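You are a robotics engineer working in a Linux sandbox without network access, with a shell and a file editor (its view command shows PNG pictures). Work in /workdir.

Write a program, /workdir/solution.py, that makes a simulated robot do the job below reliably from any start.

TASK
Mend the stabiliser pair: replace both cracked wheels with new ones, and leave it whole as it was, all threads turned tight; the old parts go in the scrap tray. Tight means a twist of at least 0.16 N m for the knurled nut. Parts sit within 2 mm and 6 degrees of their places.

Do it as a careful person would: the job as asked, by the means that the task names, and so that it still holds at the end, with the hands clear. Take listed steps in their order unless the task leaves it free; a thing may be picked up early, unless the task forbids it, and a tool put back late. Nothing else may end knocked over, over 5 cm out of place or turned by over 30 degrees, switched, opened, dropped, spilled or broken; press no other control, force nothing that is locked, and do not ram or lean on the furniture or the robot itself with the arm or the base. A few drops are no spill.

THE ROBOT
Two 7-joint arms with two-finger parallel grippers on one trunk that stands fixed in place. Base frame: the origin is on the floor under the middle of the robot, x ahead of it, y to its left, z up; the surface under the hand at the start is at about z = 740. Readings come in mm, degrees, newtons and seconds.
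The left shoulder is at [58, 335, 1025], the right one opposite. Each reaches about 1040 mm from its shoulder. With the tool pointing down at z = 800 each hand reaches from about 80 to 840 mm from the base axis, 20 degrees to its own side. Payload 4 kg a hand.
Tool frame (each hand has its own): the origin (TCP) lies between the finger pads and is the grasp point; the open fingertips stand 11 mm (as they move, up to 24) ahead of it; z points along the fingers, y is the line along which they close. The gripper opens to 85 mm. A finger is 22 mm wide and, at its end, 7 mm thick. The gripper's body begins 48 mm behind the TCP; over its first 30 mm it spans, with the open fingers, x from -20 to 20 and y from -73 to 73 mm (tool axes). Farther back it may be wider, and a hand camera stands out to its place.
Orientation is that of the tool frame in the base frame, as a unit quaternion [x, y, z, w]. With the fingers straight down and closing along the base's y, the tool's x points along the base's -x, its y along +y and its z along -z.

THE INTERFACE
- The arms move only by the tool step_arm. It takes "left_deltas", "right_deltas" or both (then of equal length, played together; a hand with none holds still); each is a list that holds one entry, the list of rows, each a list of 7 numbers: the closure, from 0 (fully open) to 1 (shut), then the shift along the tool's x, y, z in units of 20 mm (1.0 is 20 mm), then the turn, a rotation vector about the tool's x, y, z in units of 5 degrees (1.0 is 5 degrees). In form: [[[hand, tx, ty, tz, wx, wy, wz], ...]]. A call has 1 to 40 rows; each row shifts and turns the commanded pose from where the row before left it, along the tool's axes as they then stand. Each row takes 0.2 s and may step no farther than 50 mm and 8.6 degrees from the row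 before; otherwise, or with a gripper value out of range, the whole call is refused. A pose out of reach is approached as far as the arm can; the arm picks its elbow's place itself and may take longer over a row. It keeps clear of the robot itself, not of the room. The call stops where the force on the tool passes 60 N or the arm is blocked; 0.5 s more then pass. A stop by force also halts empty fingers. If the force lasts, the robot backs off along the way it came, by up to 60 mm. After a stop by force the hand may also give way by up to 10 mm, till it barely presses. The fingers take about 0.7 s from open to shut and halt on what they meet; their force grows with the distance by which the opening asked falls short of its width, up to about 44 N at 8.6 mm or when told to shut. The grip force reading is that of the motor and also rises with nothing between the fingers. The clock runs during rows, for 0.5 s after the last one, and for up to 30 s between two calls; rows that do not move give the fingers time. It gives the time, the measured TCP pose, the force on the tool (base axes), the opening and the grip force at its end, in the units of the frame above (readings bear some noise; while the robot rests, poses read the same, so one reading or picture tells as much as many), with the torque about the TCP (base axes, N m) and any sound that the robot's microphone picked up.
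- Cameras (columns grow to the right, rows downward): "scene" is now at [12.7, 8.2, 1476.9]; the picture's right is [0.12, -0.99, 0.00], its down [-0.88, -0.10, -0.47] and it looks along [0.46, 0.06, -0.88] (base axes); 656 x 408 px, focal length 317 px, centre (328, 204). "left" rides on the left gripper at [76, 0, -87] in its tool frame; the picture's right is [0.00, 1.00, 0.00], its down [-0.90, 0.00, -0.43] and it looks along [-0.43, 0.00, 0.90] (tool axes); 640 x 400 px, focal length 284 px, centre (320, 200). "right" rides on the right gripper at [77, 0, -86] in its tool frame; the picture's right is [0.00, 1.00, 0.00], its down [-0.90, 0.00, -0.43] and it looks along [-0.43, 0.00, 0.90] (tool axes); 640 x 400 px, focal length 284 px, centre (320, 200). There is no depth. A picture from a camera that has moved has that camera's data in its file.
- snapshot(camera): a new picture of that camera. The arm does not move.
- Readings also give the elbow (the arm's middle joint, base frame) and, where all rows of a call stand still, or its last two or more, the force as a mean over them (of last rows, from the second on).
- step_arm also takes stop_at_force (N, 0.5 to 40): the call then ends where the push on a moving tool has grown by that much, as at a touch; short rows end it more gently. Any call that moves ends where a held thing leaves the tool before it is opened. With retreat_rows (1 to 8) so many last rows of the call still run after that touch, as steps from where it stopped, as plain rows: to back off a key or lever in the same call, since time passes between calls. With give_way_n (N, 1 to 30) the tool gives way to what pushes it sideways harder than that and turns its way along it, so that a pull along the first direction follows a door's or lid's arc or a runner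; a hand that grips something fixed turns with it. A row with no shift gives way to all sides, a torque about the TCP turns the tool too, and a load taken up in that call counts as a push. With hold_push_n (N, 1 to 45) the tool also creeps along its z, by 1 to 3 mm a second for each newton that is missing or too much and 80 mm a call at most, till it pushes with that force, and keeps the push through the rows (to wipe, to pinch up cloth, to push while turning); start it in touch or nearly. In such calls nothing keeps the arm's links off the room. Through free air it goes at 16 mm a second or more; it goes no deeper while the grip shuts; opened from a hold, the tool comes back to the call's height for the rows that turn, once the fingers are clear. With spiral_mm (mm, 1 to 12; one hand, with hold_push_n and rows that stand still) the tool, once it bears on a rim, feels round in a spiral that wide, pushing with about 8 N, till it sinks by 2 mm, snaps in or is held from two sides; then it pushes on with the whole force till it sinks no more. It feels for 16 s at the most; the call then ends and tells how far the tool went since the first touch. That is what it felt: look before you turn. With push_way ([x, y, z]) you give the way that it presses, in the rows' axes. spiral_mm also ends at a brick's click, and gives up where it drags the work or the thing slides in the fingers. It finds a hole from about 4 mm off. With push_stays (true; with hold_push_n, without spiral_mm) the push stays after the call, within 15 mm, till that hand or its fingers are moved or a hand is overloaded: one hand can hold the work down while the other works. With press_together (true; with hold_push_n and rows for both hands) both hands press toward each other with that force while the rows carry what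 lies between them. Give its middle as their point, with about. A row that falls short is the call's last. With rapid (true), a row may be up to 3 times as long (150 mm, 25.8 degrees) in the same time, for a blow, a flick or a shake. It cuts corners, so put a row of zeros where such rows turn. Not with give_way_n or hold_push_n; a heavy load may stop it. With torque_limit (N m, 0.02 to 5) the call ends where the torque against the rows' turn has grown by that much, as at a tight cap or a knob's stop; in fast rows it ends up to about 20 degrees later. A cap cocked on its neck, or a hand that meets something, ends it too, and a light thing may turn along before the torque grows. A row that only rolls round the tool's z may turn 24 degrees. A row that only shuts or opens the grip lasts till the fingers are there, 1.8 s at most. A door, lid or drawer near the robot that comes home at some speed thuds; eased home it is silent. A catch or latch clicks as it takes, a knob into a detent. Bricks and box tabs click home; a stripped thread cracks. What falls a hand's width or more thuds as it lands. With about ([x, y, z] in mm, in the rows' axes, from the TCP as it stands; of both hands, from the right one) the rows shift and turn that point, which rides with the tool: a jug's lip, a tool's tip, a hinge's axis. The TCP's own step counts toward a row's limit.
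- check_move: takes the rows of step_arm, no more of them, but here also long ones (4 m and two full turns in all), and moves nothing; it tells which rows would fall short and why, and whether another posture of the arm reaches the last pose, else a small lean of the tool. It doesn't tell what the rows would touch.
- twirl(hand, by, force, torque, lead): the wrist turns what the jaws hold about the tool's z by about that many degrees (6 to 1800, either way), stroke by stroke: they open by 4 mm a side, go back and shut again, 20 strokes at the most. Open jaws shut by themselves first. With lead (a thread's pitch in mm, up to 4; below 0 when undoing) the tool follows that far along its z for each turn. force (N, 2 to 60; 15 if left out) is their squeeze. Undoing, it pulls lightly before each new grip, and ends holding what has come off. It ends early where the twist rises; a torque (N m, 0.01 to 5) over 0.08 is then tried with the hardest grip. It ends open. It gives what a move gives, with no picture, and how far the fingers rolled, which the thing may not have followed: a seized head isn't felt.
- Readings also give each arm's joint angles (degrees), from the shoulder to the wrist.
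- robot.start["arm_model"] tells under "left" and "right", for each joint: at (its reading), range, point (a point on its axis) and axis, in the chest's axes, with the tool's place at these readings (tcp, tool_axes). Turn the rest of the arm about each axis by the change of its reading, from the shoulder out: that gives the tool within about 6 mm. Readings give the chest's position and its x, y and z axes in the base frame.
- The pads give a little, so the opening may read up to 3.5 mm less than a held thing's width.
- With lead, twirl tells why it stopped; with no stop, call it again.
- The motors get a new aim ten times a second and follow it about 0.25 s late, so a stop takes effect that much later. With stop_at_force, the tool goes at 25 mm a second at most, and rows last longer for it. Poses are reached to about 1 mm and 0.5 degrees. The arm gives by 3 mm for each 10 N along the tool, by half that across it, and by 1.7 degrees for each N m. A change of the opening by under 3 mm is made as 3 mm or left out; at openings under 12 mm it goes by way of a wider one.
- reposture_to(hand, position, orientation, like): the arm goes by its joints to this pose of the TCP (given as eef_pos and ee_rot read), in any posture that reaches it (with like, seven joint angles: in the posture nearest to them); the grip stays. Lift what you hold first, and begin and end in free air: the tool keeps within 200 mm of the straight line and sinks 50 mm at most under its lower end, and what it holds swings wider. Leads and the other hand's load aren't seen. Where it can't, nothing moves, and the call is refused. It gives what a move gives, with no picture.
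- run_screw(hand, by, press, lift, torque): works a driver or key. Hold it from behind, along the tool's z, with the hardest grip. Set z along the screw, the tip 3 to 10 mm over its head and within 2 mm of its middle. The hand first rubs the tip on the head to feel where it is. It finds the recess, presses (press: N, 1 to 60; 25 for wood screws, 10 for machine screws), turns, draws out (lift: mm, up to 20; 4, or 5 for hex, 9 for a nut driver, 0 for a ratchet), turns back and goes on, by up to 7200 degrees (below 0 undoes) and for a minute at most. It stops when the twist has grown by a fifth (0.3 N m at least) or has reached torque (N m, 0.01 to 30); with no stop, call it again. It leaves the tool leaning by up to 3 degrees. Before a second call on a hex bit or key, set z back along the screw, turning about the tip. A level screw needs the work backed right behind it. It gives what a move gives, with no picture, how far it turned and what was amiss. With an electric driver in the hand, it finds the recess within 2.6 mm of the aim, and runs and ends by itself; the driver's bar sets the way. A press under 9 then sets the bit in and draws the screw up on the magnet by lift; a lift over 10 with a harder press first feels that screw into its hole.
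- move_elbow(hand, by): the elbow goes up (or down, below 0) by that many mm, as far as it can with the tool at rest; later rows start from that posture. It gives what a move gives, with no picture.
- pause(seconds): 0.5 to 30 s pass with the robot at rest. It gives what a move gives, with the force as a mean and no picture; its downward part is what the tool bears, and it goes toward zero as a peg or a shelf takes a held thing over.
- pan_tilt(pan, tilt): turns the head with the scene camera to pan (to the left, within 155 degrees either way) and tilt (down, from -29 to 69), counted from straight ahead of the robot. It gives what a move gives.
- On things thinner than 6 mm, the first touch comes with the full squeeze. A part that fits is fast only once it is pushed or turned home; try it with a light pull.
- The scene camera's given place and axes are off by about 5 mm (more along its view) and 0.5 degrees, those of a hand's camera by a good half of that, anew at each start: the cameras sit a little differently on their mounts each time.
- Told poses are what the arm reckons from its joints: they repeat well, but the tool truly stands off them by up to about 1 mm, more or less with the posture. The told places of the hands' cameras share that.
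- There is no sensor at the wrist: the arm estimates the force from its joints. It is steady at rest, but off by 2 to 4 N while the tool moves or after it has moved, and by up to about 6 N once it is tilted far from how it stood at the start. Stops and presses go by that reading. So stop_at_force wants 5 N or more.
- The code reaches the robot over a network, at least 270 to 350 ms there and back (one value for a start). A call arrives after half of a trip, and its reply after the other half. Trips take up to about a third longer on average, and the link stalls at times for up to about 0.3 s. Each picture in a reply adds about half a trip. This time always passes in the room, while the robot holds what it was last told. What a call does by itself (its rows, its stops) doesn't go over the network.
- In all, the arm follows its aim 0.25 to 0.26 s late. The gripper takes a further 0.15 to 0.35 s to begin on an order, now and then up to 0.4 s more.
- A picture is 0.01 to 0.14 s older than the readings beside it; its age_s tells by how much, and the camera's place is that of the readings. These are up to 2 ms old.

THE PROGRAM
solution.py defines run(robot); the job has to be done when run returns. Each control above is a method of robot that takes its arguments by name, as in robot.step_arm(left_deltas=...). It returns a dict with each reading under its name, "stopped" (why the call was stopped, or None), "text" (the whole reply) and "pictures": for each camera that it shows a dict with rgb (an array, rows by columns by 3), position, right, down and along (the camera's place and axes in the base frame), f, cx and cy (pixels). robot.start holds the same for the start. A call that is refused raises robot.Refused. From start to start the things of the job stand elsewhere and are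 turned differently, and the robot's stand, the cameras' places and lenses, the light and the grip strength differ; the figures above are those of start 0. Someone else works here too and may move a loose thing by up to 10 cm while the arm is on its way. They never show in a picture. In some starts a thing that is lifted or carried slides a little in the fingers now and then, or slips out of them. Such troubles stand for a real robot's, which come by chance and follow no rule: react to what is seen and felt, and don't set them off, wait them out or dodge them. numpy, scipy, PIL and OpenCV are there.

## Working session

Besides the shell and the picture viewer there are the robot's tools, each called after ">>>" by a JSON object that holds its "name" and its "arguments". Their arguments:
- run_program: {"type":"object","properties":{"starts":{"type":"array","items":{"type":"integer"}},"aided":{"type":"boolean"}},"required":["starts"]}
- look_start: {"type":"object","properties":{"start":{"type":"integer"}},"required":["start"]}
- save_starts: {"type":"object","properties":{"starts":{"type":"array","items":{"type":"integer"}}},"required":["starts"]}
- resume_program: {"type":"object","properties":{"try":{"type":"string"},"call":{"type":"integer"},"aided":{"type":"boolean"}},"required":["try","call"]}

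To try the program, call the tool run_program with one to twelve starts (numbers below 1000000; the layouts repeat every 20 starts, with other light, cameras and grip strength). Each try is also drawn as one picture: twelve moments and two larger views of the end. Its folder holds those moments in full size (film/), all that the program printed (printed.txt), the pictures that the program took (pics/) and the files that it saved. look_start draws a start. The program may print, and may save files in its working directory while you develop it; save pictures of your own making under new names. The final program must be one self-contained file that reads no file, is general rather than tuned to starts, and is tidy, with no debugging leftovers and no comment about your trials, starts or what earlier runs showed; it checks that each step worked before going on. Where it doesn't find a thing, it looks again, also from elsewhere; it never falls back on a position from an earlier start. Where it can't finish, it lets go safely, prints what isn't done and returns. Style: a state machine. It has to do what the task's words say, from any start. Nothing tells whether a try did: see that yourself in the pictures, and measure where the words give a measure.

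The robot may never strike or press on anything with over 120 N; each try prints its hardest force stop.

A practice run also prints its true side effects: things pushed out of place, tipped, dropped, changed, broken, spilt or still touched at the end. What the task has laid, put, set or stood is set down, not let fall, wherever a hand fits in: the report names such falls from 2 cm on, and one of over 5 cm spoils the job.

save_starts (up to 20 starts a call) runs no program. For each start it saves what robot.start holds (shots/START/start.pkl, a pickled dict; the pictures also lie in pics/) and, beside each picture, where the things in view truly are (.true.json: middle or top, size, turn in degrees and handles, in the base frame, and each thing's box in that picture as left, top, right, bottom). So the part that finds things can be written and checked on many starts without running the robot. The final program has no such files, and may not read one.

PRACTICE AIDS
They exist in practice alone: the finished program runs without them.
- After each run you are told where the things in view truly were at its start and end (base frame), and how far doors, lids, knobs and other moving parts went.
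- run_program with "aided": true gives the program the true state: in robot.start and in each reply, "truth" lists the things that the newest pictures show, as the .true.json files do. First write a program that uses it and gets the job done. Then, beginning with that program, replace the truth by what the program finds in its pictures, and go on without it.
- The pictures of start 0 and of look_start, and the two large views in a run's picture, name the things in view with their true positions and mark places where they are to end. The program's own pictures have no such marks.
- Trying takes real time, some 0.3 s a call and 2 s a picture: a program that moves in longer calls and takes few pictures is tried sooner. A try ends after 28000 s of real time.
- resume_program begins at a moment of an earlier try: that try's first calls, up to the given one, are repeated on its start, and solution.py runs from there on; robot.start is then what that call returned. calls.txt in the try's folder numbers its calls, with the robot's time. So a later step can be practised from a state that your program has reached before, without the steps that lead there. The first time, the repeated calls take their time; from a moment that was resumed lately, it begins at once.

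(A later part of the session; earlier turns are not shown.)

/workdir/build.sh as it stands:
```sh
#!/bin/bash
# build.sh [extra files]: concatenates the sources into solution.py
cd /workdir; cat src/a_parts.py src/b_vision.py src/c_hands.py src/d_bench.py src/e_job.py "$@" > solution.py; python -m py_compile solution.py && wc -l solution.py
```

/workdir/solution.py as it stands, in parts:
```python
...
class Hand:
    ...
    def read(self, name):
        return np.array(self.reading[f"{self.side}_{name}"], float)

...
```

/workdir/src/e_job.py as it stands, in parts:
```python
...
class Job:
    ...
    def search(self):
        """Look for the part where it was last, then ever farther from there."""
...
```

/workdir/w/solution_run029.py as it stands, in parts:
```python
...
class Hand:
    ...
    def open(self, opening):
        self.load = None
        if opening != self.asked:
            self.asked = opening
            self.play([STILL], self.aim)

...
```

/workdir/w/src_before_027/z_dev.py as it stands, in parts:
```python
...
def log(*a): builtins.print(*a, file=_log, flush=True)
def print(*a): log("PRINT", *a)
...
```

>>> {"name": "run_program", "arguments": {"starts": [104,221,313,229,235,250,213,298,263,305,254,271], "aided": false}}

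```text
start 104: the program ran to its end; ended at 1654 s after 708 calls; force stops 0; side effects: none; picture: runs/036_start104/film.png
truly, at the start (base frame, mm): new red wheel middle [294.0, 215.0, 760.0], turned -111.0 degrees; axle collar middle [395.0, -15.0, 821.0], turned -90.0 degrees; new red wheel middle [513.0, 178.0, 760.0], turned 160.0 degrees; axle collar middle [395.0, -185.0, 821.0], turned -90.0 degrees; knurled nut middle [395.0, -15.0, 832.0], turned -90.0 degrees; end cap middle [395.0, -15.0, 848.0], turned -90.0 degrees; knurled nut middle [395.0, -185.0, 832.0], turned -90.0 degrees; end cap middle [395.0, -185.0, 848.0], turned -90.0 degrees; cracked wheel middle [395.0, -15.0, 796.0], turned -90.0 degrees; cracked wheel middle [395.0, -185.0, 796.0], turned -90.0 degrees; scrap tray top [481.0, -461.0, 744.0], turned -62.0 degrees; leaflet middle [742.0, -60.0, 873.0], turned -91.0 degrees; scrap tray middle [481.0, -461.0, 758.0], turned -62.0 degrees
truly, at the end (base frame, mm): new red wheel middle [395.0, -15.0, 796.0], turned -132.0 degrees; axle collar middle [395.0, -15.0, 821.0], turned -78.0 degrees; new red wheel middle [395.0, -185.0, 796.0], turned 120.0 degrees; axle collar middle [395.0, -185.0, 821.0], turned -90.0 degrees; knurled nut middle [395.0, -15.0, 832.0], turned -124.0 degrees; end cap middle [395.0, -15.0, 848.0], turned -87.0 degrees; knurled nut middle [395.0, -185.0, 832.0], turned 33.0 degrees; end cap middle [395.0, -185.0, 848.0], turned -27.0 degrees; cracked wheel middle [424.0, -489.0, 764.0], turned -149.0 degrees; cracked wheel middle [540.0, -425.0, 764.0], turned -126.0 degrees; scrap tray top [481.0, -461.0, 744.0], turned -62.0 degrees; scrap tray middle [481.0, -461.0, 758.0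], turned -62.0 degrees
end t 1654.1 calls 708 left 0

start 221: the program ran to its end; ended at 1696 s after 786 calls; force stops 0; side effects: none; picture: runs/036_start221/film.png
truly, at the start (base frame, mm): new red wheel middle [325.0, 160.0, 760.0], turned -1.0 degrees; axle collar middle [395.0, -15.0, 821.0], turned -90.0 degrees; new red wheel middle [622.0, 157.0, 760.0], turned -119.0 degrees; axle collar middle [395.0, -185.0, 821.0], turned -90.0 degrees; knurled nut middle [395.0, -15.0, 832.0], turned -90.0 degrees; end cap middle [395.0, -15.0, 848.0], turned -90.0 degrees; knurled nut middle [395.0, -185.0, 832.0], turned -90.0 degrees; end cap middle [395.0, -185.0, 848.0], turned -90.0 degrees; cracked wheel middle [395.0, -15.0, 796.0], turned -90.0 degrees; cracked wheel middle [395.0, -185.0, 796.0], turned -90.0 degrees; scrap tray top [409.0, -482.0, 744.0], turned -118.0 degrees; scrap tray middle [409.0, -482.0, 758.0], turned -118.0 degrees; leaflet middle [712.0, -161.0, 873.0], turned -90.0 degrees
truly, at the end (base frame, mm): new red wheel middle [395.0, -15.0, 796.0], turned -14.0 degrees; new red wheel middle [395.0, -186.0, 796.0], turned -119.0 degrees; axle collar middle [395.0, -185.0, 821.0], turned -89.0 degrees; knurled nut middle [395.0, -15.0, 832.0], turned -124.0 degrees; end cap middle [395.0, -15.0, 848.0], turned -84.0 degrees; knurled nut middle [395.0, -185.0, 832.0], turned -1.0 degrees; end cap middle [395.0, -185.0, 848.0], turned -25.0 degrees; cracked wheel middle [345.0, -443.0, 764.0], turned -152.0 degrees; cracked wheel middle [463.0, -506.0, 764.0], turned -133.0 degrees; scrap tray top [409.0, -482.0, 744.0], turned -118.0 degrees; scrap tray middle [409.0, -482.0, 758.0], turned -118.0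 degrees; leaflet middle [712.0, -161.0, 873.0], turned -90.0 degrees
end t 1695.8 calls 786 left 0

start 313: the program ran to its end; ended at 1594 s after 724 calls; force stops 0; side effects: none; picture: runs/036_start313/film.png
truly, at the start (base frame, mm): new red wheel middle [307.0, 222.0, 760.0], turned 89.0 degrees; axle collar middle [445.0, 35.0, 821.0], turned -90.0 degrees; new red wheel middle [502.0, 197.0, 760.0], turned -40.0 degrees; axle collar middle [445.0, -135.0, 821.0], turned -90.0 degrees; knurled nut middle [445.0, 35.0, 832.0], turned -90.0 degrees; end cap middle [445.0, 35.0, 848.0], turned -90.0 degrees; knurled nut middle [445.0, -135.0, 832.0], turned -90.0 degrees; end cap middle [445.0, -135.0, 848.0], turned -90.0 degrees; cracked wheel middle [445.0, 35.0, 796.0], turned -90.0 degrees; cracked wheel middle [445.0, -135.0, 796.0], turned -90.0 degrees; scrap tray top [479.0, -347.0, 744.0], turned -91.0 degrees; scrap tray middle [479.0, -347.0, 758.0], turned -91.0 degrees; leaflet middle [764.0, 82.0, 873.0], turned -90.0 degrees
truly, at the end (base frame, mm): new red wheel middle [444.0, -135.0, 796.0], turned 50.0 degrees; axle collar middle [444.0, 35.0, 821.0], turned -90.0 degrees; new red wheel middle [445.0, 35.0, 796.0], turned -64.0 degrees; knurled nut middle [445.0, 35.0, 832.0], turned -106.0 degrees; end cap middle [445.0, 35.0, 848.0], turned -100.0 degrees; knurled nut middle [445.0, -135.0, 832.0], turned 11.0 degrees; end cap middle [445.0, -135.0, 848.0], turned -102.0 degrees; cracked wheel middle [407.0, -343.0, 764.0], turned -132.0 degrees; cracked wheel middle [543.0, -343.0, 764.0], turned -121.0 degrees; scrap tray top [479.0, -347.0, 744.0], turned -91.0 degrees; scrap tray middle [479.0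, -347.0, 758.0], turned -91.0 degrees
end t 1594.2 calls 724 left 0

start 229: the program ran to its end; ended at 1704 s after 773 calls; force stops 0; side effects: none; picture: runs/036_start229/film.png
truly, at the start (base frame, mm): new red wheel middle [502.0, 398.0, 760.0], turned 91.0 degrees; axle collar middle [595.0, 85.0, 821.0], turned -90.0 degrees; new red wheel middle [701.0, 314.0, 760.0], turned 113.0 degrees; axle collar middle [595.0, -85.0, 821.0], turned -90.0 degrees; knurled nut middle [595.0, 85.0, 832.0], turned -90.0 degrees; end cap middle [595.0, 85.0, 848.0], turned -90.0 degrees; knurled nut middle [595.0, -85.0, 832.0], turned -90.0 degrees; end cap middle [595.0, -85.0, 848.0], turned -90.0 degrees; cracked wheel middle [595.0, 85.0, 796.0], turned -90.0 degrees; cracked wheel middle [595.0, -85.0, 796.0], turned -90.0 degrees; scrap tray top [582.0, -329.0, 744.0], turned -75.0 degrees; scrap tray middle [582.0, -329.0, 758.0], turned -75.0 degrees
truly, at the end (base frame, mm): new red wheel middle [595.0, 85.0, 796.0], turned 60.0 degrees; axle collar middle [596.0, 85.0, 821.0], turned -98.0 degrees; new red wheel middle [595.0, -86.0, 796.0], turned 74.0 degrees; knurled nut middle [595.0, 85.0, 832.0], turned -125.0 degrees; end cap middle [595.0, 85.0, 848.0], turned -88.0 degrees; knurled nut middle [595.0, -85.0, 832.0], turned 2.0 degrees; end cap middle [595.0, -85.0, 848.0], turned -86.0 degrees; cracked wheel middle [519.0, -346.0, 764.0], turned -132.0 degrees; cracked wheel middle [646.0, -310.0, 764.0], turned -108.0 degrees; scrap tray top [582.0, -329.0, 744.0], turned -75.0 degrees; scrap tray middle [582.0, -329.0, 758.0], turned -75.0 degrees
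end t 1703.8 calls 773 left 0

start 235: the program ran to its end; ended at 1606 s after 731 calls; force stops 0; side effects: none; picture: runs/036_start235/film.png
truly, at the start (base frame, mm): new red wheel middle [279.0, 217.0, 760.0], turned 117.0 degrees; axle collar middle [395.0, 35.0, 821.0], turned -90.0 degrees; new red wheel middle [477.0, 307.0, 760.0], turned -49.0 degrees; axle collar middle [395.0, -135.0, 821.0], turned -90.0 degrees; knurled nut middle [395.0, 35.0, 832.0], turned -90.0 degrees; end cap middle [395.0, 35.0, 848.0], turned -90.0 degrees; knurled nut middle [395.0, -135.0, 832.0], turned -90.0 degrees; end cap middle [395.0, -135.0, 848.0], turned -90.0 degrees; cracked wheel middle [395.0, 35.0, 796.0], turned -90.0 degrees; cracked wheel middle [395.0, -135.0, 796.0], turned -90.0 degrees; scrap tray top [452.0, -357.0, 744.0], turned -103.0 degrees; scrap tray middle [452.0, -357.0, 758.0], turned -103.0 degrees
truly, at the end (base frame, mm): new red wheel middle [395.0, 35.0, 796.0], turned 100.0 degrees; axle collar middle [395.0, 35.0, 821.0], turned -92.0 degrees; new red wheel middle [395.0, -135.0, 796.0], turned -101.0 degrees; knurled nut middle [395.0, 35.0, 832.0], turned -162.0 degrees; end cap middle [395.0, 35.0, 848.0], turned -100.0 degrees; knurled nut middle [395.0, -135.0, 832.0], turned 9.0 degrees; end cap middle [395.0, -135.0, 848.0], turned -93.0 degrees; cracked wheel middle [390.0, -344.0, 764.0], turned -143.0 degrees; cracked wheel middle [521.0, -372.0, 764.0], turned -126.0 degrees; scrap tray top [452.0, -357.0, 744.0], turned -103.0 degrees; scrap tray middle [452.0, -357.0, 758.0], turned -103.0 degrees
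end t 1606.2 calls 731 left 0

start 250: the program ran to its end; ended at 1655 s after 726 calls; force stops 0; side effects: none; picture: runs/036_start250/film.png
truly, at the start (base frame, mm): new red wheel middle [374.0, 376.0, 760.0], turned 44.0 degrees; axle collar middle [445.0, 85.0, 821.0], turned -90.0 degrees; new red wheel middle [563.0, 301.0, 760.0], turned -7.0 degrees; axle collar middle [445.0, -85.0, 821.0], turned -90.0 degrees; knurled nut middle [445.0, 85.0, 832.0], turned -90.0 degrees; end cap middle [445.0, 85.0, 848.0], turned -90.0 degrees; knurled nut middle [445.0, -85.0, 832.0], turned -90.0 degrees; end cap middle [445.0, -85.0, 848.0], turned -90.0 degrees; cracked wheel middle [445.0, 85.0, 796.0], turned -90.0 degrees; cracked wheel middle [445.0, -85.0, 796.0], turned -90.0 degrees; scrap tray top [577.0, -328.0, 744.0], turned -90.0 degrees; scrap tray middle [577.0, -328.0, 758.0], turned -90.0 degrees; leaflet middle [753.0, 145.0, 873.0], turned -91.0 degrees
truly, at the end (base frame, mm): new red wheel middle [445.0, 85.0, 796.0], turned 3.0 degrees; axle collar middle [445.0, 85.0, 821.0], turned -93.0 degrees; new red wheel middle [445.0, -85.0, 796.0], turned -52.0 degrees; knurled nut middle [445.0, 85.0, 832.0], turned -126.0 degrees; end cap middle [445.0, 85.0, 848.0], turned -92.0 degrees; knurled nut middle [445.0, -85.0, 832.0], turned 4.0 degrees; end cap middle [445.0, -85.0, 848.0], turned -88.0 degrees; cracked wheel middle [513.0, -325.0, 764.0], turned -139.0 degrees; cracked wheel middle [646.0, -326.0, 764.0], turned -120.0 degrees; scrap tray top [577.0, -328.0, 744.0], turned -90.0 degrees; scrap tray middle [577.0, -328.0, 758.0], turned -90.0 degrees
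end t 1655.3 calls 726 left 0

start 213: the program ran to its end; ended at 1581 s after 708 calls; force stops 0; side effects: none; picture: runs/036_start213/film.png
truly, at the start (base frame, mm): new red wheel middle [307.0, 222.0, 760.0], turned 89.0 degrees; axle collar middle [445.0, 35.0, 821.0], turned -90.0 degrees; new red wheel middle [501.0, 197.0, 760.0], turned -40.0 degrees; axle collar middle [445.0, -135.0, 821.0], turned -90.0 degrees; knurled nut middle [445.0, 35.0, 832.0], turned -90.0 degrees; end cap middle [445.0, 35.0, 848.0], turned -90.0 degrees; knurled nut middle [445.0, -135.0, 832.0], turned -90.0 degrees; end cap middle [445.0, -135.0, 848.0], turned -90.0 degrees; cracked wheel middle [445.0, 35.0, 796.0], turned -90.0 degrees; cracked wheel middle [445.0, -135.0, 796.0], turned -90.0 degrees; scrap tray top [479.0, -347.0, 744.0], turned -91.0 degrees; scrap tray middle [479.0, -347.0, 758.0], turned -91.0 degrees
truly, at the end (base frame, mm): new red wheel middle [445.0, 35.0, 796.0], turned 71.0 degrees; axle collar middle [444.0, 35.0, 821.0], turned -89.0 degrees; new red wheel middle [445.0, -135.0, 796.0], turned -68.0 degrees; knurled nut middle [445.0, 35.0, 832.0], turned -129.0 degrees; end cap middle [445.0, 35.0, 848.0], turned -88.0 degrees; knurled nut middle [445.0, -135.0, 832.0], turned 13.0 degrees; end cap middle [445.0, -135.0, 848.0], turned -94.0 degrees; cracked wheel middle [411.0, -341.0, 764.0], turned -132.0 degrees; cracked wheel middle [545.0, -343.0, 764.0], turned -122.0 degrees; scrap tray top [479.0, -347.0, 744.0], turned -91.0 degrees; scrap tray middle [479.0, -347.0, 758.0], turned -91.0 degrees
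end t 1580.4 calls 708 left 0

start 298: the program ran to its end; ended at 1573 s after 708 calls; force stops 0; side effects: none; picture: runs/036_start298/film.png
truly, at the start (base frame, mm): new red wheel middle [450.0, 331.0, 760.0], turned -80.0 degrees; axle collar middle [395.0, 35.0, 821.0], turned -90.0 degrees; new red wheel middle [547.0, 173.0, 760.0], turned -160.0 degrees; axle collar middle [395.0, -135.0, 821.0], turned -90.0 degrees; knurled nut middle [395.0, 35.0, 832.0], turned -90.0 degrees; end cap middle [395.0, 35.0, 848.0], turned -90.0 degrees; knurled nut middle [395.0, -135.0, 832.0], turned -90.0 degrees; end cap middle [395.0, -135.0, 848.0], turned -90.0 degrees; cracked wheel middle [395.0, 35.0, 796.0], turned -90.0 degrees; cracked wheel middle [395.0, -135.0, 796.0], turned -90.0 degrees; scrap tray top [459.0, -374.0, 744.0], turned -63.0 degrees; scrap tray middle [459.0, -374.0, 758.0], turned -63.0 degrees
truly, at the end (base frame, mm): new red wheel middle [395.0, 35.0, 796.0], turned -118.0 degrees; axle collar middle [394.0, 35.0, 821.0], turned -95.0 degrees; new red wheel middle [395.0, -135.0, 796.0], turned 158.0 degrees; knurled nut middle [395.0, 35.0, 832.0], turned -118.0 degrees; end cap middle [395.0, 35.0, 848.0], turned -99.0 degrees; knurled nut middle [395.0, -135.0, 832.0], turned 4.0 degrees; end cap middle [395.0, -135.0, 848.0], turned -96.0 degrees; cracked wheel middle [403.0, -403.0, 764.0], turned -152.0 degrees; cracked wheel middle [521.0, -341.0, 764.0], turned -121.0 degrees; scrap tray top [459.0, -374.0, 744.0], turned -63.0 degrees; scrap tray middle [459.0, -374.0, 758.0], turned -63.0 degrees
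end t 1573.2 calls 708 left 0

start 263: the program ran to its end; ended at 1730 s after 772 calls; force stops 0; side effects: none; picture: runs/036_start263/film.png
truly, at the start (base frame, mm): new red wheel middle [362.0, 234.0, 760.0], turned 162.0 degrees; axle collar middle [445.0, 35.0, 821.0], turned -90.0 degrees; new red wheel middle [593.0, 265.0, 760.0], turned 62.0 degrees; axle collar middle [445.0, -135.0, 821.0], turned -90.0 degrees; knurled nut middle [445.0, 35.0, 832.0], turned -90.0 degrees; end cap middle [445.0, 35.0, 848.0], turned -90.0 degrees; knurled nut middle [445.0, -135.0, 832.0], turned -90.0 degrees; end cap middle [445.0, -135.0, 848.0], turned -90.0 degrees; cracked wheel middle [445.0, 35.0, 796.0], turned -90.0 degrees; cracked wheel middle [445.0, -135.0, 796.0], turned -90.0 degrees; scrap tray top [521.0, -360.0, 744.0], turned -107.0 degrees; scrap tray middle [521.0, -360.0, 758.0], turned -107.0 degrees
truly, at the end (base frame, mm): new red wheel middle [445.0, 36.0, 796.0], turned 142.0 degrees; axle collar middle [445.0, 35.0, 821.0], turned -79.0 degrees; new red wheel middle [445.0, -136.0, 796.0], turned 16.0 degrees; knurled nut middle [445.0, 35.0, 832.0], turned -116.0 degrees; end cap middle [445.0, 35.0, 848.0], turned 41.0 degrees; knurled nut middle [445.0, -135.0, 832.0], turned 11.0 degrees; end cap middle [445.0, -135.0, 848.0], turned -91.0 degrees; cracked wheel middle [462.0, -340.0, 764.0], turned -132.0 degrees; cracked wheel middle [589.0, -381.0, 764.0], turned -125.0 degrees; scrap tray top [521.0, -360.0, 744.0], turned -107.0 degrees; scrap tray middle [521.0, -360.0, 758.0], turned -107.0 degrees
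end t 1729.9 calls 772 left 0

start 305: the program ran to its end; ended at 1634 s after 701 calls; force stops 0; side effects: none; picture: runs/036_start305/film.png
truly, at the start (base frame, mm): new red wheel middle [338.0, 433.0, 760.0], turned -124.0 degrees; axle collar middle [395.0, 135.0, 821.0], turned -90.0 degrees; new red wheel middle [566.0, 384.0, 760.0], turned -22.0 degrees; axle collar middle [395.0, -35.0, 821.0], turned -90.0 degrees; knurled nut middle [395.0, 135.0, 832.0], turned -90.0 degrees; end cap middle [395.0, 135.0, 848.0], turned -90.0 degrees; knurled nut middle [395.0, -35.0, 832.0], turned -90.0 degrees; end cap middle [395.0, -35.0, 848.0], turned -90.0 degrees; cracked wheel middle [395.0, 135.0, 796.0], turned -90.0 degrees; cracked wheel middle [395.0, -35.0, 796.0], turned -90.0 degrees; scrap tray top [511.0, -324.0, 744.0], turned -77.0 degrees
truly, at the end (base frame, mm): new red wheel middle [395.0, 134.0, 796.0], turned -175.0 degrees; axle collar middle [396.0, 135.0, 821.0], turned -91.0 degrees; new red wheel middle [395.0, -35.0, 796.0], turned -72.0 degrees; knurled nut middle [395.0, 135.0, 832.0], turned -121.0 degrees; end cap middle [395.0, 135.0, 848.0], turned 34.0 degrees; knurled nut middle [395.0, -35.0, 832.0], turned 6.0 degrees; end cap middle [395.0, -35.0, 848.0], turned 86.0 degrees; cracked wheel middle [445.0, -339.0, 764.0], turned -141.0 degrees; cracked wheel middle [575.0, -310.0, 764.0], turned -127.0 degrees; scrap tray top [511.0, -324.0, 744.0], turned -77.0 degrees; scrap tray middle [511.0, -324.0, 758.0], turned -77.0 degrees
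end t 1633.6 calls 701 left 0

start 254: the program ran to its end; ended at 1731 s after 818 calls; force stops 0; side effects: none; picture: runs/036_start254/film.png
truly, at the start (base frame, mm): new red wheel middle [303.0, 385.0, 760.0], turned 142.0 degrees; axle collar middle [395.0, 185.0, 821.0], turned -90.0 degrees; new red wheel middle [485.0, 429.0, 760.0], turned -106.0 degrees; knurled nut middle [395.0, 185.0, 832.0], turned -90.0 degrees; end cap middle [395.0, 185.0, 848.0], turned -90.0 degrees; knurled nut middle [395.0, 15.0, 832.0], turned -90.0 degrees; end cap middle [395.0, 15.0, 848.0], turned -90.0 degrees; cracked wheel middle [395.0, 185.0, 796.0], turned -90.0 degrees; cracked wheel middle [395.0, 15.0, 796.0], turned -90.0 degrees; scrap tray top [447.0, -250.0, 744.0], turned -104.0 degrees; scrap tray middle [447.0, -250.0, 758.0], turned -104.0 degrees
truly, at the end (base frame, mm): new red wheel middle [395.0, 185.0, 796.0], turned 103.0 degrees; axle collar middle [395.0, 184.0, 821.0], turned -91.0 degrees; new red wheel middle [395.0, 15.0, 796.0], turned -159.0 degrees; knurled nut middle [395.0, 185.0, 832.0], turned -50.0 degrees; end cap middle [395.0, 185.0, 848.0], turned -94.0 degrees; knurled nut middle [395.0, 15.0, 832.0], turned 16.0 degrees; end cap middle [395.0, 15.0, 848.0], turned -95.0 degrees; cracked wheel middle [383.0, -231.0, 764.0], turned -129.0 degrees; cracked wheel middle [515.0, -262.0, 764.0], turned -132.0 degrees; scrap tray top [447.0, -250.0, 744.0], turned -104.0 degrees; scrap tray middle [447.0, -250.0, 758.0], turned -104.0 degrees; leaflet middle [718.0, 222.0, 873.0], turned -89.0 degrees
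end t 1730.4 calls 818 left 0

start 271: the program ran to its end; ended at 1608 s after 732 calls; force stops 0; side effects: none; picture: runs/036_start271/film.png
truly, at the start (base frame, mm): new red wheel middle [340.0, 282.0, 760.0], turned 149.0 degrees; axle collar middle [395.0, 35.0, 821.0], turned -90.0 degrees; new red wheel middle [687.0, 209.0, 760.0], turned 8.0 degrees; knurled nut middle [395.0, 35.0, 832.0], turned -90.0 degrees; end cap middle [395.0, 35.0, 848.0], turned -90.0 degrees; knurled nut middle [395.0, -135.0, 832.0], turned -90.0 degrees; end cap middle [395.0, -135.0, 848.0], turned -90.0 degrees; cracked wheel middle [395.0, 35.0, 796.0], turned -90.0 degrees; cracked wheel middle [395.0, -135.0, 796.0], turned -90.0 degrees; scrap tray top [383.0, -343.0, 744.0], turned -80.0 degrees; leaflet middle [698.0, -132.0, 873.0], turned -91.0 degrees; scrap tray middle [383.0, -343.0, 758.0], turned -80.0 degrees
truly, at the end (base frame, mm): new red wheel middle [395.0, 35.0, 796.0], turned 115.0 degrees; axle collar middle [395.0, 35.0, 821.0], turned -96.0 degrees; new red wheel middle [395.0, -135.0, 796.0], turned -33.0 degrees; knurled nut middle [395.0, 35.0, 832.0], turned -156.0 degrees; end cap middle [395.0, 35.0, 848.0], turned -102.0 degrees; knurled nut middle [395.0, -135.0, 832.0], turned 5.0 degrees; end cap middle [395.0, -135.0, 848.0], turned -92.0 degrees; cracked wheel middle [320.0, -358.0, 764.0], turned -146.0 degrees; cracked wheel middle [451.0, -332.0, 764.0], turned -120.0 degrees; scrap tray top [383.0, -343.0, 744.0], turned -80.0 degrees; scrap tray middle [383.0, -343.0, 758.0], turned -80.0 degrees
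end t 1608.3 calls 732 left 0
```

```bash
cd /workdir && for d in runs/036_start*; do echo "== ${d:14}: $(grep PRINT $d/log.txt | grep -v 'Not done' | cut -c7-90 | tr '\n' '|') notbare $(grep -c NOTBARE $d/log.txt) twist $(grep TWIST $d/log.txt | awk '{printf "%s@%s ", $2, $5}')"; done; python - <<'EOF'
import glob,re,collections,numpy as np
Q=collections.defaultdict(list); M=[]; F=[]
for d in glob.glob('/workdir/runs/036_start*'):
    for l in open(d+'/log.txt'):
        m=re.match(r'\s+SEEN (\w+) (.*) (True|False) q ([\d.]+) shift \[(.*?)\]',l)
        if m: Q[m[1],m[2],m[3]].append((float(m[4]),np.hypot(*eval(m[5])),d[-3:]))
        m=re.match(r'\s+mount (\d+) .* ([\d.]+)$',l)
        if m and int(m[1])>2: M.append((int(m[1]),float(m[2])))
        m=re.search(r' F \[(.*?)\]',l)
        if m: F.append(np.linalg.norm(eval(m[1])))
for k in sorted(Q):
    q=Q[k]; print(k,len(q),'q min',min(q)[0],min(q)[2],'med',np.median([x[0] for x in q]).round(2),'shift max',round(max(x[1] for x in q),1))
print('sightings min',min(m[0] for m in M),'miss max',max(m[1] for m in M),'force max',max(F))
EOF
```

```text
== 104:  notbare 0 twist 0.01@88.2 0.31@86.0 0.31@86.0 0.26@86.0 0.29@86.0 
== 213:  notbare 0 twist 0.37@86.0 0.25@86.0 0.03@90.8 0.07@87.9 0.33@86.0 0.42@86.0 
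== 221:  notbare 0 twist 0.04@93.6 -0.01@89.6 -0.03@88.9 0.31@86.0 0.12@86.0 0.41@86.0 0.34@86.0 0.44@86.0 0.35@86.0 
== 229:  notbare 0 twist 0.44@86.0 0.41@86.0 -0.01@94.6 0.03@92.9 -0.02@88.8 -0.03@87.1 0.44@86.0 0.35@86.0 
== 235:  notbare 0 twist -0.09@88.3 0.06@87.7 0.34@86.0 0.25@86.0 0.25@86.0 0.34@86.0 
== 250:  notbare 0 twist 0.04@88.7 0.0@86.4 0.3@86.0 0.25@86.0 0.31@86.0 0.33@86.0 
== 254: Park: the knurled nut slipped out of the fingers.| notbare 0 twist 0.02@93.2 0.26@86.0 0.32@86.0 0.04@90.1 0.03@88.7 -0.09@88.0 0.02@86.7 -0.11@86.3 0.38@86.0 0.29@86.0 
== 263:  notbare 0 twist 0.06@92.1 0.1@89.1 0.08@87.8 0.01@86.4 0.31@86.0 0.31@86.0 0.28@86.0 0.32@86.0 
== 271: Grip: the new wheel of the right axle is no longer there.| notbare 0 twist 0.35@86.0 0.19@86.0 0.0@92.1 0.33@86.0 0.29@86.0 
== 298:  notbare 0 twist 0.26@86.0 0.3@86.0 0.01@89.5 0.34@86.0 0.35@86.0 
== 305:  notbare 0 twist 0.02@86.4 0.37@86.0 0.32@86.0 0.38@86.0 0.26@86.0 
== 313:  notbare 0 twist 0.34@86.0 0.32@86.0 -0.01@89.0 0.36@86.0 0.34@86.0 
('choose', 'axle collar', 'True') 24 q min 0.75 250 med 0.86 shift max 1.4
('grip', 'axle collar', 'True') 24 q min 0.8 104 med 0.98 shift max 0.4
('grip', 'end cap', 'True') 24 q min 0.94 305 med 0.98 shift max 0.4
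('grip', 'knurled nut', 'True') 25 q min 0.72 104 med 0.92 shift max 0.5
('grip', 'new wheel', 'False') 1 q min 0.03 271 med 0.03 shift max 3.2
('grip', 'new wheel', 'True') 24 q min 1.0 263 med 1.0 shift max 1.8
('inspect', 'cracked wheel', 'True') 24 q min 0.84 104 med 0.94 shift max 0.5
('inspect', 'end cap', 'True') 24 q min 0.92 250 med 0.98 shift max 1.5
('park', 'axle collar', 'True') 24 q min 0.78 104 med 0.98 shift max 1.0
('park', 'end cap', 'True') 24 q min 0.93 305 med 0.98 shift max 1.8
('park', 'knurled nut', 'True') 24 q min 0.8 104 med 0.94 shift max 2.0
('scrap', 'cracked wheel', 'True') 24 q min 0.83 104 med 0.94 shift max 1.6
('slide_on', 'axle collar', 'True') 24 q min 0.65 221 med 0.85 shift max 1.3
('slide_on', 'new wheel', 'True') 24 q min 0.97 254 med 1.0 shift max 0.8
sightings min 8 miss max 0.85 force max 8.42970936628304
```

```bash
cd /workdir && ./build.sh && awk 'length>110' solution.py; grep -n -i -E "pickle|truth|debug|practice|log\.txt|sleep|imwrite" solution.py; python - <<'EOF'
import ast,collections
t=ast.parse(open('/workdir/solution.py').read()); used=collections.Counter(); defs=set()
for n in ast.walk(t):
    if isinstance(n,ast.Name): (used.update([n.id]) if isinstance(n.ctx,ast.Load) else defs.add(n.id))
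    if isinstance(n,ast.Attribute): (used.update([n.attr]) if isinstance(n.ctx,ast.Load) else defs.add(n.attr))
    if isinstance(n,(ast.FunctionDef,ast.ClassDef)): defs.add(n.name)
    if isinstance(n,(ast.Import,ast.ImportFrom)): defs|={a.asname or a.name for a in n.names}
print('unused:',sorted(d for d in defs if not used[d]))
EOF
md5sum solution.py; tail -4 solution.py
```

```text
1541 solution.py
unused: ['_', '__init__', '__str__', 'calibrate', 'choose', 'finish', 'inspect', 'lift', 'locate', 'park', 'press', 'recover', 'scrap', 'search', 'slide_on', 'survey', 'tighten', 'unscrew']
c324b572a0cd10fe1dde8989a7585e69  solution.py


def run(robot):
    Job(robot).run()
```

>>> {"name": "run_program", "arguments": {"starts": [400,402,404,406,407,408,410,412,416,417,419,421], "aided": false}}

```text
start 400: the program ran to its end; ended at 1713 s after 746 calls; force stops 0; side effects: none; picture: runs/037_start400/film.png
truly, at the start (base frame, mm): new red wheel middle [298.0, 306.0, 760.0], turned -97.0 degrees; axle collar middle [395.0, 135.0, 821.0], turned -90.0 degrees; new red wheel middle [433.0, 492.0, 760.0], turned -118.0 degrees; knurled nut middle [395.0, 135.0, 832.0], turned -90.0 degrees; end cap middle [395.0, 135.0, 848.0], turned -90.0 degrees; knurled nut middle [395.0, -35.0, 832.0], turned -90.0 degrees; end cap middle [395.0, -35.0, 848.0], turned -90.0 degrees; cracked wheel middle [395.0, 135.0, 796.0], turned -90.0 degrees; cracked wheel middle [395.0, -35.0, 796.0], turned -90.0 degrees; scrap tray top [432.0, -317.0, 744.0], turned -93.0 degrees; leaflet middle [713.0, 147.0, 873.0], turned -90.0 degrees; scrap tray middle [432.0, -317.0, 758.0], turned -93.0 degrees
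truly, at the end (base frame, mm): new red wheel middle [395.0, 135.0, 796.0], turned -116.0 degrees; axle collar middle [395.0, 134.0, 821.0], turned -90.0 degrees; new red wheel middle [395.0, -35.0, 796.0], turned 167.0 degrees; knurled nut middle [395.0, 135.0, 832.0], turned -125.0 degrees; end cap middle [395.0, 135.0, 848.0], turned -84.0 degrees; knurled nut middle [395.0, -35.0, 832.0], turned -1.0 degrees; end cap middle [395.0, -35.0, 848.0], turned -80.0 degrees; cracked wheel middle [367.0, -312.0, 764.0], turned -138.0 degrees; cracked wheel middle [500.0, -318.0, 764.0], turned -128.0 degrees; scrap tray top [432.0, -317.0, 744.0], turned -93.0 degrees; scrap tray middle [432.0, -317.0, 758.0], turned -93.0 degrees
Grip: the fingers missed the new wheel.

start 402: the program ran to its end; ended at 1689 s after 727 calls; force stops 0; side effects: none; picture: runs/037_start402/film.png
truly, at the start (base frame, mm): new red wheel middle [371.0, 270.0, 760.0], turned 176.0 degrees; axle collar middle [495.0, 85.0, 821.0], turned -90.0 degrees; new red wheel middle [608.0, 271.0, 760.0], turned 60.0 degrees; axle collar middle [495.0, -85.0, 821.0], turned -90.0 degrees; knurled nut middle [495.0, 85.0, 832.0], turned -90.0 degrees; end cap middle [495.0, 85.0, 848.0], turned -90.0 degrees; knurled nut middle [495.0, -85.0, 832.0], turned -90.0 degrees; end cap middle [495.0, -85.0, 848.0], turned -90.0 degrees; cracked wheel middle [495.0, 85.0, 796.0], turned -90.0 degrees; cracked wheel middle [495.0, -85.0, 796.0], turned -90.0 degrees; scrap tray top [515.0, -302.0, 744.0], turned -78.0 degrees; scrap tray middle [515.0, -302.0, 758.0], turned -78.0 degrees
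truly, at the end (base frame, mm): new red wheel middle [495.0, 85.0, 796.0], turned 157.0 degrees; axle collar middle [495.0, 85.0, 821.0], turned -73.0 degrees; new red wheel middle [495.0, -85.0, 796.0], turned 33.0 degrees; knurled nut middle [495.0, 85.0, 832.0], turned -121.0 degrees; end cap middle [495.0, 85.0, 848.0], turned -86.0 degrees; knurled nut middle [495.0, -85.0, 832.0], turned 8.0 degrees; end cap middle [495.0, -85.0, 848.0], turned -98.0 degrees; cracked wheel middle [448.0, -313.0, 764.0], turned -127.0 degrees; cracked wheel middle [578.0, -285.0, 764.0], turned -117.0 degrees; scrap tray top [515.0, -302.0, 744.0], turned -78.0 degrees; scrap tray middle [515.0, -302.0, 758.0], turned -78.0 degrees
Lift: the axle collar slipped out of the fingers.
Slide_on: the new wheel slipped out of the fingers.

start 404: the program ran to its end; ended at 1623 s after 726 calls; force stops 0; side effects: none; picture: runs/037_start404/film.png
truly, at the start (base frame, mm): new red wheel middle [294.0, 215.0, 760.0], turned -111.0 degrees; axle collar middle [395.0, -15.0, 821.0], turned -90.0 degrees; new red wheel middle [513.0, 178.0, 760.0], turned 160.0 degrees; axle collar middle [395.0, -185.0, 821.0], turned -90.0 degrees; knurled nut middle [395.0, -15.0, 832.0], turned -90.0 degrees; end cap middle [395.0, -15.0, 848.0], turned -90.0 degrees; knurled nut middle [395.0, -185.0, 832.0], turned -90.0 degrees; end cap middle [395.0, -185.0, 848.0], turned -90.0 degrees; cracked wheel middle [395.0, -15.0, 796.0], turned -90.0 degrees; cracked wheel middle [395.0, -185.0, 796.0], turned -90.0 degrees; scrap tray top [481.0, -461.0, 744.0], turned -62.0 degrees; scrap tray middle [481.0, -461.0, 758.0], turned -62.0 degrees; leaflet middle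 [742.0, -60.0, 873.0], turned -91.0 degrees
truly, at the end (base frame, mm): new red wheel middle [395.0, -15.0, 796.0], turned -139.0 degrees; axle collar middle [395.0, -15.0, 821.0], turned -83.0 degrees; new red wheel middle [395.0, -186.0, 796.0], turned 123.0 degrees; axle collar middle [395.0, -185.0, 821.0], turned -89.0 degrees; knurled nut middle [395.0, -15.0, 832.0], turned -122.0 degrees; end cap middle [395.0, -15.0, 848.0], turned -86.0 degrees; knurled nut middle [395.0, -185.0, 832.0], turned 13.0 degrees; end cap middle [395.0, -185.0, 848.0], turned -112.0 degrees; cracked wheel middle [423.0, -485.0, 764.0], turned -153.0 degrees; cracked wheel middle [541.0, -422.0, 764.0], turned -121.0 degrees; scrap tray top [481.0, -461.0, 744.0], turned -62.0 degrees; scrap tray middle [481.0, -461.0, 758.0], turned -62.0 degrees
Grip: the fingers missed the end cap.

start 406: the program ran to its end; ended at 1742 s after 817 calls; force stops 0; side effects: none; picture: runs/037_start406/film.png
truly, at the start (base frame, mm): new red wheel middle [284.0, 321.0, 760.0], turned 142.0 degrees; axle collar middle [395.0, 135.0, 821.0], turned -90.0 degrees; new red wheel middle [462.0, 353.0, 760.0], turned -63.0 degrees; knurled nut middle [395.0, 135.0, 832.0], turned -90.0 degrees; end cap middle [395.0, 135.0, 848.0], turned -90.0 degrees; knurled nut middle [395.0, -35.0, 832.0], turned -90.0 degrees; end cap middle [395.0, -35.0, 848.0], turned -90.0 degrees; cracked wheel middle [395.0, 135.0, 796.0], turned -90.0 degrees; cracked wheel middle [395.0, -35.0, 796.0], turned -90.0 degrees; scrap tray top [479.0, -274.0, 744.0], turned -80.0 degrees; scrap tray middle [479.0, -274.0, 758.0], turned -80.0 degrees; leaflet middle [770.0, 28.0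, 873.0], turned -93.0 degrees
truly, at the end (base frame, mm): new red wheel middle [395.0, 135.0, 796.0], turned 129.0 degrees; axle collar middle [395.0, 135.0, 821.0], turned -91.0 degrees; new red wheel middle [394.0, -36.0, 796.0], turned -112.0 degrees; knurled nut middle [395.0, 135.0, 832.0], turned -119.0 degrees; end cap middle [395.0, 135.0, 848.0], turned -83.0 degrees; knurled nut middle [395.0, -35.0, 832.0], turned 4.0 degrees; end cap middle [395.0, -35.0, 848.0], turned -81.0 degrees; cracked wheel middle [412.0, -281.0, 764.0], turned -133.0 degrees; cracked wheel middle [544.0, -255.0, 764.0], turned -121.0 degrees; scrap tray top [479.0, -274.0, 744.0], turned -80.0 degrees; scrap tray middle [479.0, -274.0, 758.0], turned -80.0 degrees

start 407: the program ran to its end; ended at 1724 s after 764 calls; force stops 0; side effects: none; picture: runs/037_start407/film.png
truly, at the start (base frame, mm): new red wheel middle [345.0, 356.0, 760.0], turned 124.0 degrees; axle collar middle [445.0, 85.0, 821.0], turned -90.0 degrees; new red wheel middle [564.0, 382.0, 760.0], turned -75.0 degrees; knurled nut middle [445.0, 85.0, 832.0], turned -90.0 degrees; end cap middle [445.0, 85.0, 848.0], turned -90.0 degrees; knurled nut middle [445.0, -85.0, 832.0], turned -90.0 degrees; end cap middle [445.0, -85.0, 848.0], turned -90.0 degrees; cracked wheel middle [445.0, 85.0, 796.0], turned -90.0 degrees; cracked wheel middle [445.0, -85.0, 796.0], turned -90.0 degrees; scrap tray top [418.0, -379.0, 744.0], turned -90.0 degrees; scrap tray middle [418.0, -379.0, 758.0], turned -90.0 degrees; leaflet middle [776.0, 2.0, 873.0], turned -106.0 degrees
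truly, at the end (base frame, mm): new red wheel middle [445.0, 84.0, 796.0], turned 91.0 degrees; axle collar middle [446.0, 85.0, 821.0], turned -89.0 degrees; new red wheel middle [445.0, -86.0, 796.0], turned -125.0 degrees; knurled nut middle [445.0, 85.0, 832.0], turned -136.0 degrees; end cap middle [445.0, 85.0, 848.0], turned -151.0 degrees; knurled nut middle [445.0, -85.0, 832.0], turned 20.0 degrees; end cap middle [445.0, -85.0, 848.0], turned -89.0 degrees; cracked wheel middle [349.0, -380.0, 764.0], turned -150.0 degrees; cracked wheel middle [486.0, -380.0, 764.0], turned -127.0 degrees; scrap tray top [418.0, -379.0, 744.0], turned -90.0 degrees; scrap tray middle [418.0, -379.0, 758.0], turned -90.0 degrees
Grip: the new wheel of the right axle is no longer there.

start 408: the program ran to its end; ended at 1641 s after 748 calls; force stops 0; side effects: none; picture: runs/037_start408/film.png
truly, at the start (base frame, mm): new red wheel middle [357.0, 337.0, 760.0], turned -128.0 degrees; axle collar middle [445.0, 85.0, 821.0], turned -90.0 degrees; new red wheel middle [550.0, 288.0, 760.0], turned -169.0 degrees; axle collar middle [445.0, -85.0, 821.0], turned -90.0 degrees; knurled nut middle [445.0, 85.0, 832.0], turned -90.0 degrees; end cap middle [445.0, 85.0, 848.0], turned -90.0 degrees; knurled nut middle [445.0, -85.0, 832.0], turned -90.0 degrees; end cap middle [445.0, -85.0, 848.0], turned -90.0 degrees; cracked wheel middle [445.0, 85.0, 796.0], turned -90.0 degrees; cracked wheel middle [445.0, -85.0, 796.0], turned -90.0 degrees; scrap tray top [429.0, -381.0, 744.0], turned -84.0 degrees; scrap tray middle [429.0, -381.0, 758.0], turned -84.0 degrees; leaflet middle [791.0, -5.0, 873.0], turned -81.0 degrees
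truly, at the end (base frame, mm): new red wheel middle [445.0, 85.0, 796.0], turned -159.0 degrees; axle collar middle [445.0, 85.0, 821.0], turned -93.0 degrees; new red wheel middle [445.0, -85.0, 796.0], turned 145.0 degrees; knurled nut middle [445.0, 85.0, 832.0], turned -122.0 degrees; end cap middle [445.0, 85.0, 848.0], turned -93.0 degrees; knurled nut middle [445.0, -85.0, 832.0], turned 4.0 degrees; end cap middle [445.0, -85.0, 848.0], turned -88.0 degrees; cracked wheel middle [364.0, -386.0, 764.0], turned -150.0 degrees; cracked wheel middle [498.0, -371.0, 764.0], turned -125.0 degrees; scrap tray top [429.0, -381.0, 744.0], turned -84.0 degrees; scrap tray middle [429.0, -381.0, 758.0], turned -84.0 degrees

start 410: the program ran to its end; ended at 1596 s after 736 calls; force stops 0; side effects: none; picture: runs/037_start410/film.png
truly, at the start (base frame, mm): new red wheel middle [374.0, 376.0, 760.0], turned 44.0 degrees; axle collar middle [445.0, 85.0, 821.0], turned -90.0 degrees; new red wheel middle [563.0, 301.0, 760.0], turned -7.0 degrees; axle collar middle [445.0, -85.0, 821.0], turned -90.0 degrees; knurled nut middle [445.0, 85.0, 832.0], turned -90.0 degrees; end cap middle [445.0, 85.0, 848.0], turned -90.0 degrees; knurled nut middle [445.0, -85.0, 832.0], turned -90.0 degrees; end cap middle [445.0, -85.0, 848.0], turned -90.0 degrees; cracked wheel middle [445.0, 85.0, 796.0], turned -90.0 degrees; cracked wheel middle [445.0, -85.0, 796.0], turned -90.0 degrees; scrap tray top [577.0, -328.0, 744.0], turned -90.0 degrees; leaflet middle [753.0, 145.0, 873.0], turned -91.0 degrees; scrap tray middle [577.0, -328.0, 758.0], turned -90.0 degrees
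truly, at the end (base frame, mm): new red wheel middle [445.0, 84.0, 796.0], turned 3.0 degrees; axle collar middle [445.0, 84.0, 821.0], turned -90.0 degrees; new red wheel middle [445.0, -85.0, 796.0], turned -49.0 degrees; knurled nut middle [445.0, 85.0, 832.0], turned -122.0 degrees; end cap middle [445.0, 85.0, 848.0], turned -152.0 degrees; knurled nut middle [445.0, -85.0, 832.0], turned 0.0 degrees; end cap middle [445.0, -85.0, 848.0], turned -88.0 degrees; cracked wheel middle [508.0, -324.0, 764.0], turned -140.0 degrees; cracked wheel middle [642.0, -327.0, 764.0], turned -122.0 degrees; scrap tray top [577.0, -328.0, 744.0], turned -90.0 degrees; scrap tray middle [577.0, -328.0, 758.0], turned -90.0 degrees
Grip: the fingers missed the axle collar.

start 412: the program ran to its end; ended at 1847 s after 808 calls; force stops 0; side effects: none; picture: runs/037_start412/film.png
truly, at the start (base frame, mm): new red wheel middle [333.0, 203.0, 760.0], turned 55.0 degrees; axle collar middle [445.0, 35.0, 821.0], turned -90.0 degrees; new red wheel middle [623.0, 345.0, 760.0], turned 9.0 degrees; knurled nut middle [445.0, 35.0, 832.0], turned -90.0 degrees; end cap middle [445.0, 35.0, 848.0], turned -90.0 degrees; knurled nut middle [445.0, -135.0, 832.0], turned -90.0 degrees; end cap middle [445.0, -135.0, 848.0], turned -90.0 degrees; cracked wheel middle [445.0, 35.0, 796.0], turned -90.0 degrees; cracked wheel middle [445.0, -135.0, 796.0], turned -90.0 degrees; scrap tray top [432.0, -358.0, 744.0], turned -104.0 degrees; scrap tray middle [432.0, -358.0, 758.0], turned -104.0 degrees; leaflet middle [808.0, -36.0, 873.0], turned -90.0 degrees
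truly, at the end (base frame, mm): new red wheel middle [446.0, 35.0, 796.0], turned 45.0 degrees; axle collar middle [446.0, 35.0, 821.0], turned -90.0 degrees; new red wheel middle [445.0, -135.0, 796.0], turned -43.0 degrees; knurled nut middle [445.0, 35.0, 832.0], turned -127.0 degrees; end cap middle [445.0, 35.0, 848.0], turned 42.0 degrees; knurled nut middle [445.0, -135.0, 832.0], turned 11.0 degrees; end cap middle [445.0, -135.0, 848.0], turned -93.0 degrees; cracked wheel middle [364.0, -335.0, 764.0], turned -130.0 degrees; cracked wheel middle [494.0, -369.0, 764.0], turned -126.0 degrees; scrap tray top [432.0, -358.0, 744.0], turned -104.0 degrees; scrap tray middle [432.0, -358.0, 758.0], turned -104.0 degrees
Lift: the axle collar slipped out of the fingers.
Park: the axle collar slipped out of the fingers.
Scrap: the cracked wheel slipped out of the fingers.
Grip: the fingers missed the end cap.

start 416: the program ran to its end; ended at 1805 s after 884 calls; force stops 0; side effects: none; picture: runs/037_start416/film.png
truly, at the start (base frame, mm): new red wheel middle [433.0, 309.0, 760.0], turned -75.0 degrees; axle collar middle [445.0, 85.0, 821.0], turned -90.0 degrees; new red wheel middle [614.0, 283.0, 760.0], turned 175.0 degrees; knurled nut middle [445.0, 85.0, 832.0], turned -90.0 degrees; end cap middle [445.0, 85.0, 848.0], turned -90.0 degrees; knurled nut middle [445.0, -85.0, 832.0], turned -90.0 degrees; end cap middle [445.0, -85.0, 848.0], turned -90.0 degrees; cracked wheel middle [445.0, 85.0, 796.0], turned -90.0 degrees; cracked wheel middle [445.0, -85.0, 796.0], turned -90.0 degrees; scrap tray top [473.0, -351.0, 744.0], turned -94.0 degrees; scrap tray middle [473.0, -351.0, 758.0], turned -94.0 degrees
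truly, at the end (base frame, mm): new red wheel middle [445.0, 85.0, 796.0], turned -108.0 degrees; axle collar middle [446.0, 85.0, 821.0], turned -111.0 degrees; new red wheel middle [445.0, -85.0, 796.0], turned 136.0 degrees; knurled nut middle [445.0, 85.0, 832.0], turned -123.0 degrees; end cap middle [445.0, 85.0, 848.0], turned -91.0 degrees; knurled nut middle [445.0, -85.0, 832.0], turned 4.0 degrees; end cap middle [445.0, -85.0, 848.0], turned -29.0 degrees; cracked wheel middle [410.0, -345.0, 764.0], turned -142.0 degrees; cracked wheel middle [543.0, -353.0, 764.0], turned -123.0 degrees; scrap tray top [473.0, -351.0, 744.0], turned -94.0 degrees; scrap tray middle [473.0, -351.0, 758.0], turned -94.0 degrees
Grip: the fingers missed the axle collar.

start 417: the program ran to its end; ended at 1699 s after 733 calls; force stops 0; side effects: none; picture: runs/037_start417/film.png
truly, at the start (base frame, mm): new red wheel middle [516.0, 308.0, 760.0], turned -127.0 degrees; axle collar middle [445.0, 135.0, 821.0], turned -90.0 degrees; new red wheel middle [517.0, 497.0, 760.0], turned -160.0 degrees; axle collar middle [445.0, -35.0, 821.0], turned -90.0 degrees; knurled nut middle [445.0, 135.0, 832.0], turned -90.0 degrees; end cap middle [445.0, 135.0, 848.0], turned -90.0 degrees; knurled nut middle [445.0, -35.0, 832.0], turned -90.0 degrees; end cap middle [445.0, -35.0, 848.0], turned -90.0 degrees; cracked wheel middle [445.0, 135.0, 796.0], turned -90.0 degrees; cracked wheel middle [445.0, -35.0, 796.0], turned -90.0 degrees; scrap tray top [483.0, -331.0, 744.0], turned -72.0 degrees; scrap tray middle [483.0, -331.0, 758.0], turned -72.0 degrees
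truly, at the end (base frame, mm): new red wheel middle [446.0, 135.0, 796.0], turned -145.0 degrees; axle collar middle [445.0, 136.0, 821.0], turned -70.0 degrees; new red wheel middle [445.0, -35.0, 796.0], turned 140.0 degrees; knurled nut middle [445.0, 135.0, 832.0], turned -130.0 degrees; end cap middle [445.0, 135.0, 848.0], turned 63.0 degrees; knurled nut middle [445.0, -35.0, 832.0], turned 8.0 degrees; end cap middle [445.0, -35.0, 848.0], turned 139.0 degrees; cracked wheel middle [419.0, -351.0, 764.0], turned -143.0 degrees; cracked wheel middle [548.0, -309.0, 764.0], turned -127.0 degrees; scrap tray top [484.0, -331.0, 744.0], turned -72.0 degrees; scrap tray middle [484.0, -331.0, 758.0], turned -72.0 degrees
Grip: the fingers missed the end cap.

start 419: the program ran to its end; ended at 1648 s after 755 calls; force stops 0; side effects: none; picture: runs/037_start419/film.png
truly, at the start (base frame, mm): new red wheel middle [377.0, 400.0, 760.0], turned 25.0 degrees; axle collar middle [445.0, 135.0, 821.0], turned -90.0 degrees; new red wheel middle [571.0, 476.0, 760.0], turned -140.0 degrees; knurled nut middle [445.0, 135.0, 832.0], turned -90.0 degrees; end cap middle [445.0, 135.0, 848.0], turned -90.0 degrees; knurled nut middle [445.0, -35.0, 832.0], turned -90.0 degrees; end cap middle [445.0, -35.0, 848.0], turned -90.0 degrees; cracked wheel middle [445.0, 135.0, 796.0], turned -90.0 degrees; cracked wheel middle [445.0, -35.0, 796.0], turned -90.0 degrees; scrap tray top [469.0, -217.0, 744.0], turned -89.0 degrees; scrap tray middle [469.0, -217.0, 758.0], turned -89.0 degrees; leaflet middle [772.0, 157.0, 873.0], turned -91.0 degrees
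truly, at the end (base frame, mm): new red wheel middle [445.0, 134.0, 796.0], turned -18.0 degrees; axle collar middle [445.0, 135.0, 821.0], turned -81.0 degrees; new red wheel middle [445.0, -35.0, 796.0], turned 156.0 degrees; knurled nut middle [445.0, 135.0, 832.0], turned -131.0 degrees; end cap middle [445.0, 135.0, 848.0], turned -82.0 degrees; knurled nut middle [445.0, -35.0, 832.0], turned -2.0 degrees; end cap middle [445.0, -35.0, 848.0], turned -86.0 degrees; cracked wheel middle [401.0, -216.0, 764.0], turned -121.0 degrees; cracked wheel middle [535.0, -213.0, 764.0], turned -116.0 degrees; scrap tray top [469.0, -217.0, 744.0], turned -89.0 degrees; scrap tray middle [469.0, -217.0, 758.0], turned -89.0 degrees
Slide_on: the new wheel slipped out of the fingers.
Grip: the end cap of the right axle is no longer there.

start 421: the program ran to its end; ended at 1762 s after 806 calls; force stops 0; side effects: none; picture: runs/037_start421/film.png
truly, at the start (base frame, mm): new red wheel middle [325.0, 160.0, 760.0], turned -1.0 degrees; axle collar middle [395.0, -15.0, 821.0], turned -90.0 degrees; new red wheel middle [622.0, 157.0, 760.0], turned -119.0 degrees; knurled nut middle [395.0, -15.0, 832.0], turned -90.0 degrees; end cap middle [395.0, -15.0, 848.0], turned -90.0 degrees; knurled nut middle [395.0, -185.0, 832.0], turned -90.0 degrees; end cap middle [395.0, -185.0, 848.0], turned -90.0 degrees; cracked wheel middle [395.0, -15.0, 796.0], turned -90.0 degrees; cracked wheel middle [395.0, -185.0, 796.0], turned -90.0 degrees; scrap tray top [409.0, -482.0, 744.0], turned -118.0 degrees; leaflet middle [712.0, -161.0, 873.0], turned -90.0 degrees; scrap tray middle [409.0, -482.0, 758.0], turned -118.0 degrees
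truly, at the end (base frame, mm): new red wheel middle [395.0, -15.0, 796.0], turned -18.0 degrees; new red wheel middle [395.0, -185.0, 796.0], turned -152.0 degrees; axle collar middle [394.0, -185.0, 821.0], turned -92.0 degrees; knurled nut middle [395.0, -15.0, 832.0], turned -124.0 degrees; end cap middle [395.0, -15.0, 848.0], turned -84.0 degrees; knurled nut middle [395.0, -185.0, 832.0], turned 173.0 degrees; end cap middle [395.0, -185.0, 848.0], turned -25.0 degrees; cracked wheel middle [354.0, -445.0, 764.0], turned -152.0 degrees; cracked wheel middle [472.0, -508.0, 764.0], turned -134.0 degrees; scrap tray top [409.0, -482.0, 744.0], turned -118.0 degrees; scrap tray middle [409.0, -482.0, 758.0], turned -118.0 degrees; leaflet middle [712.0, -161.0, 873.0], turned -90.0 degrees
Park: the knurled nut slipped out of the fingers.
Grip: the new wheel of the right axle is no longer there.
```

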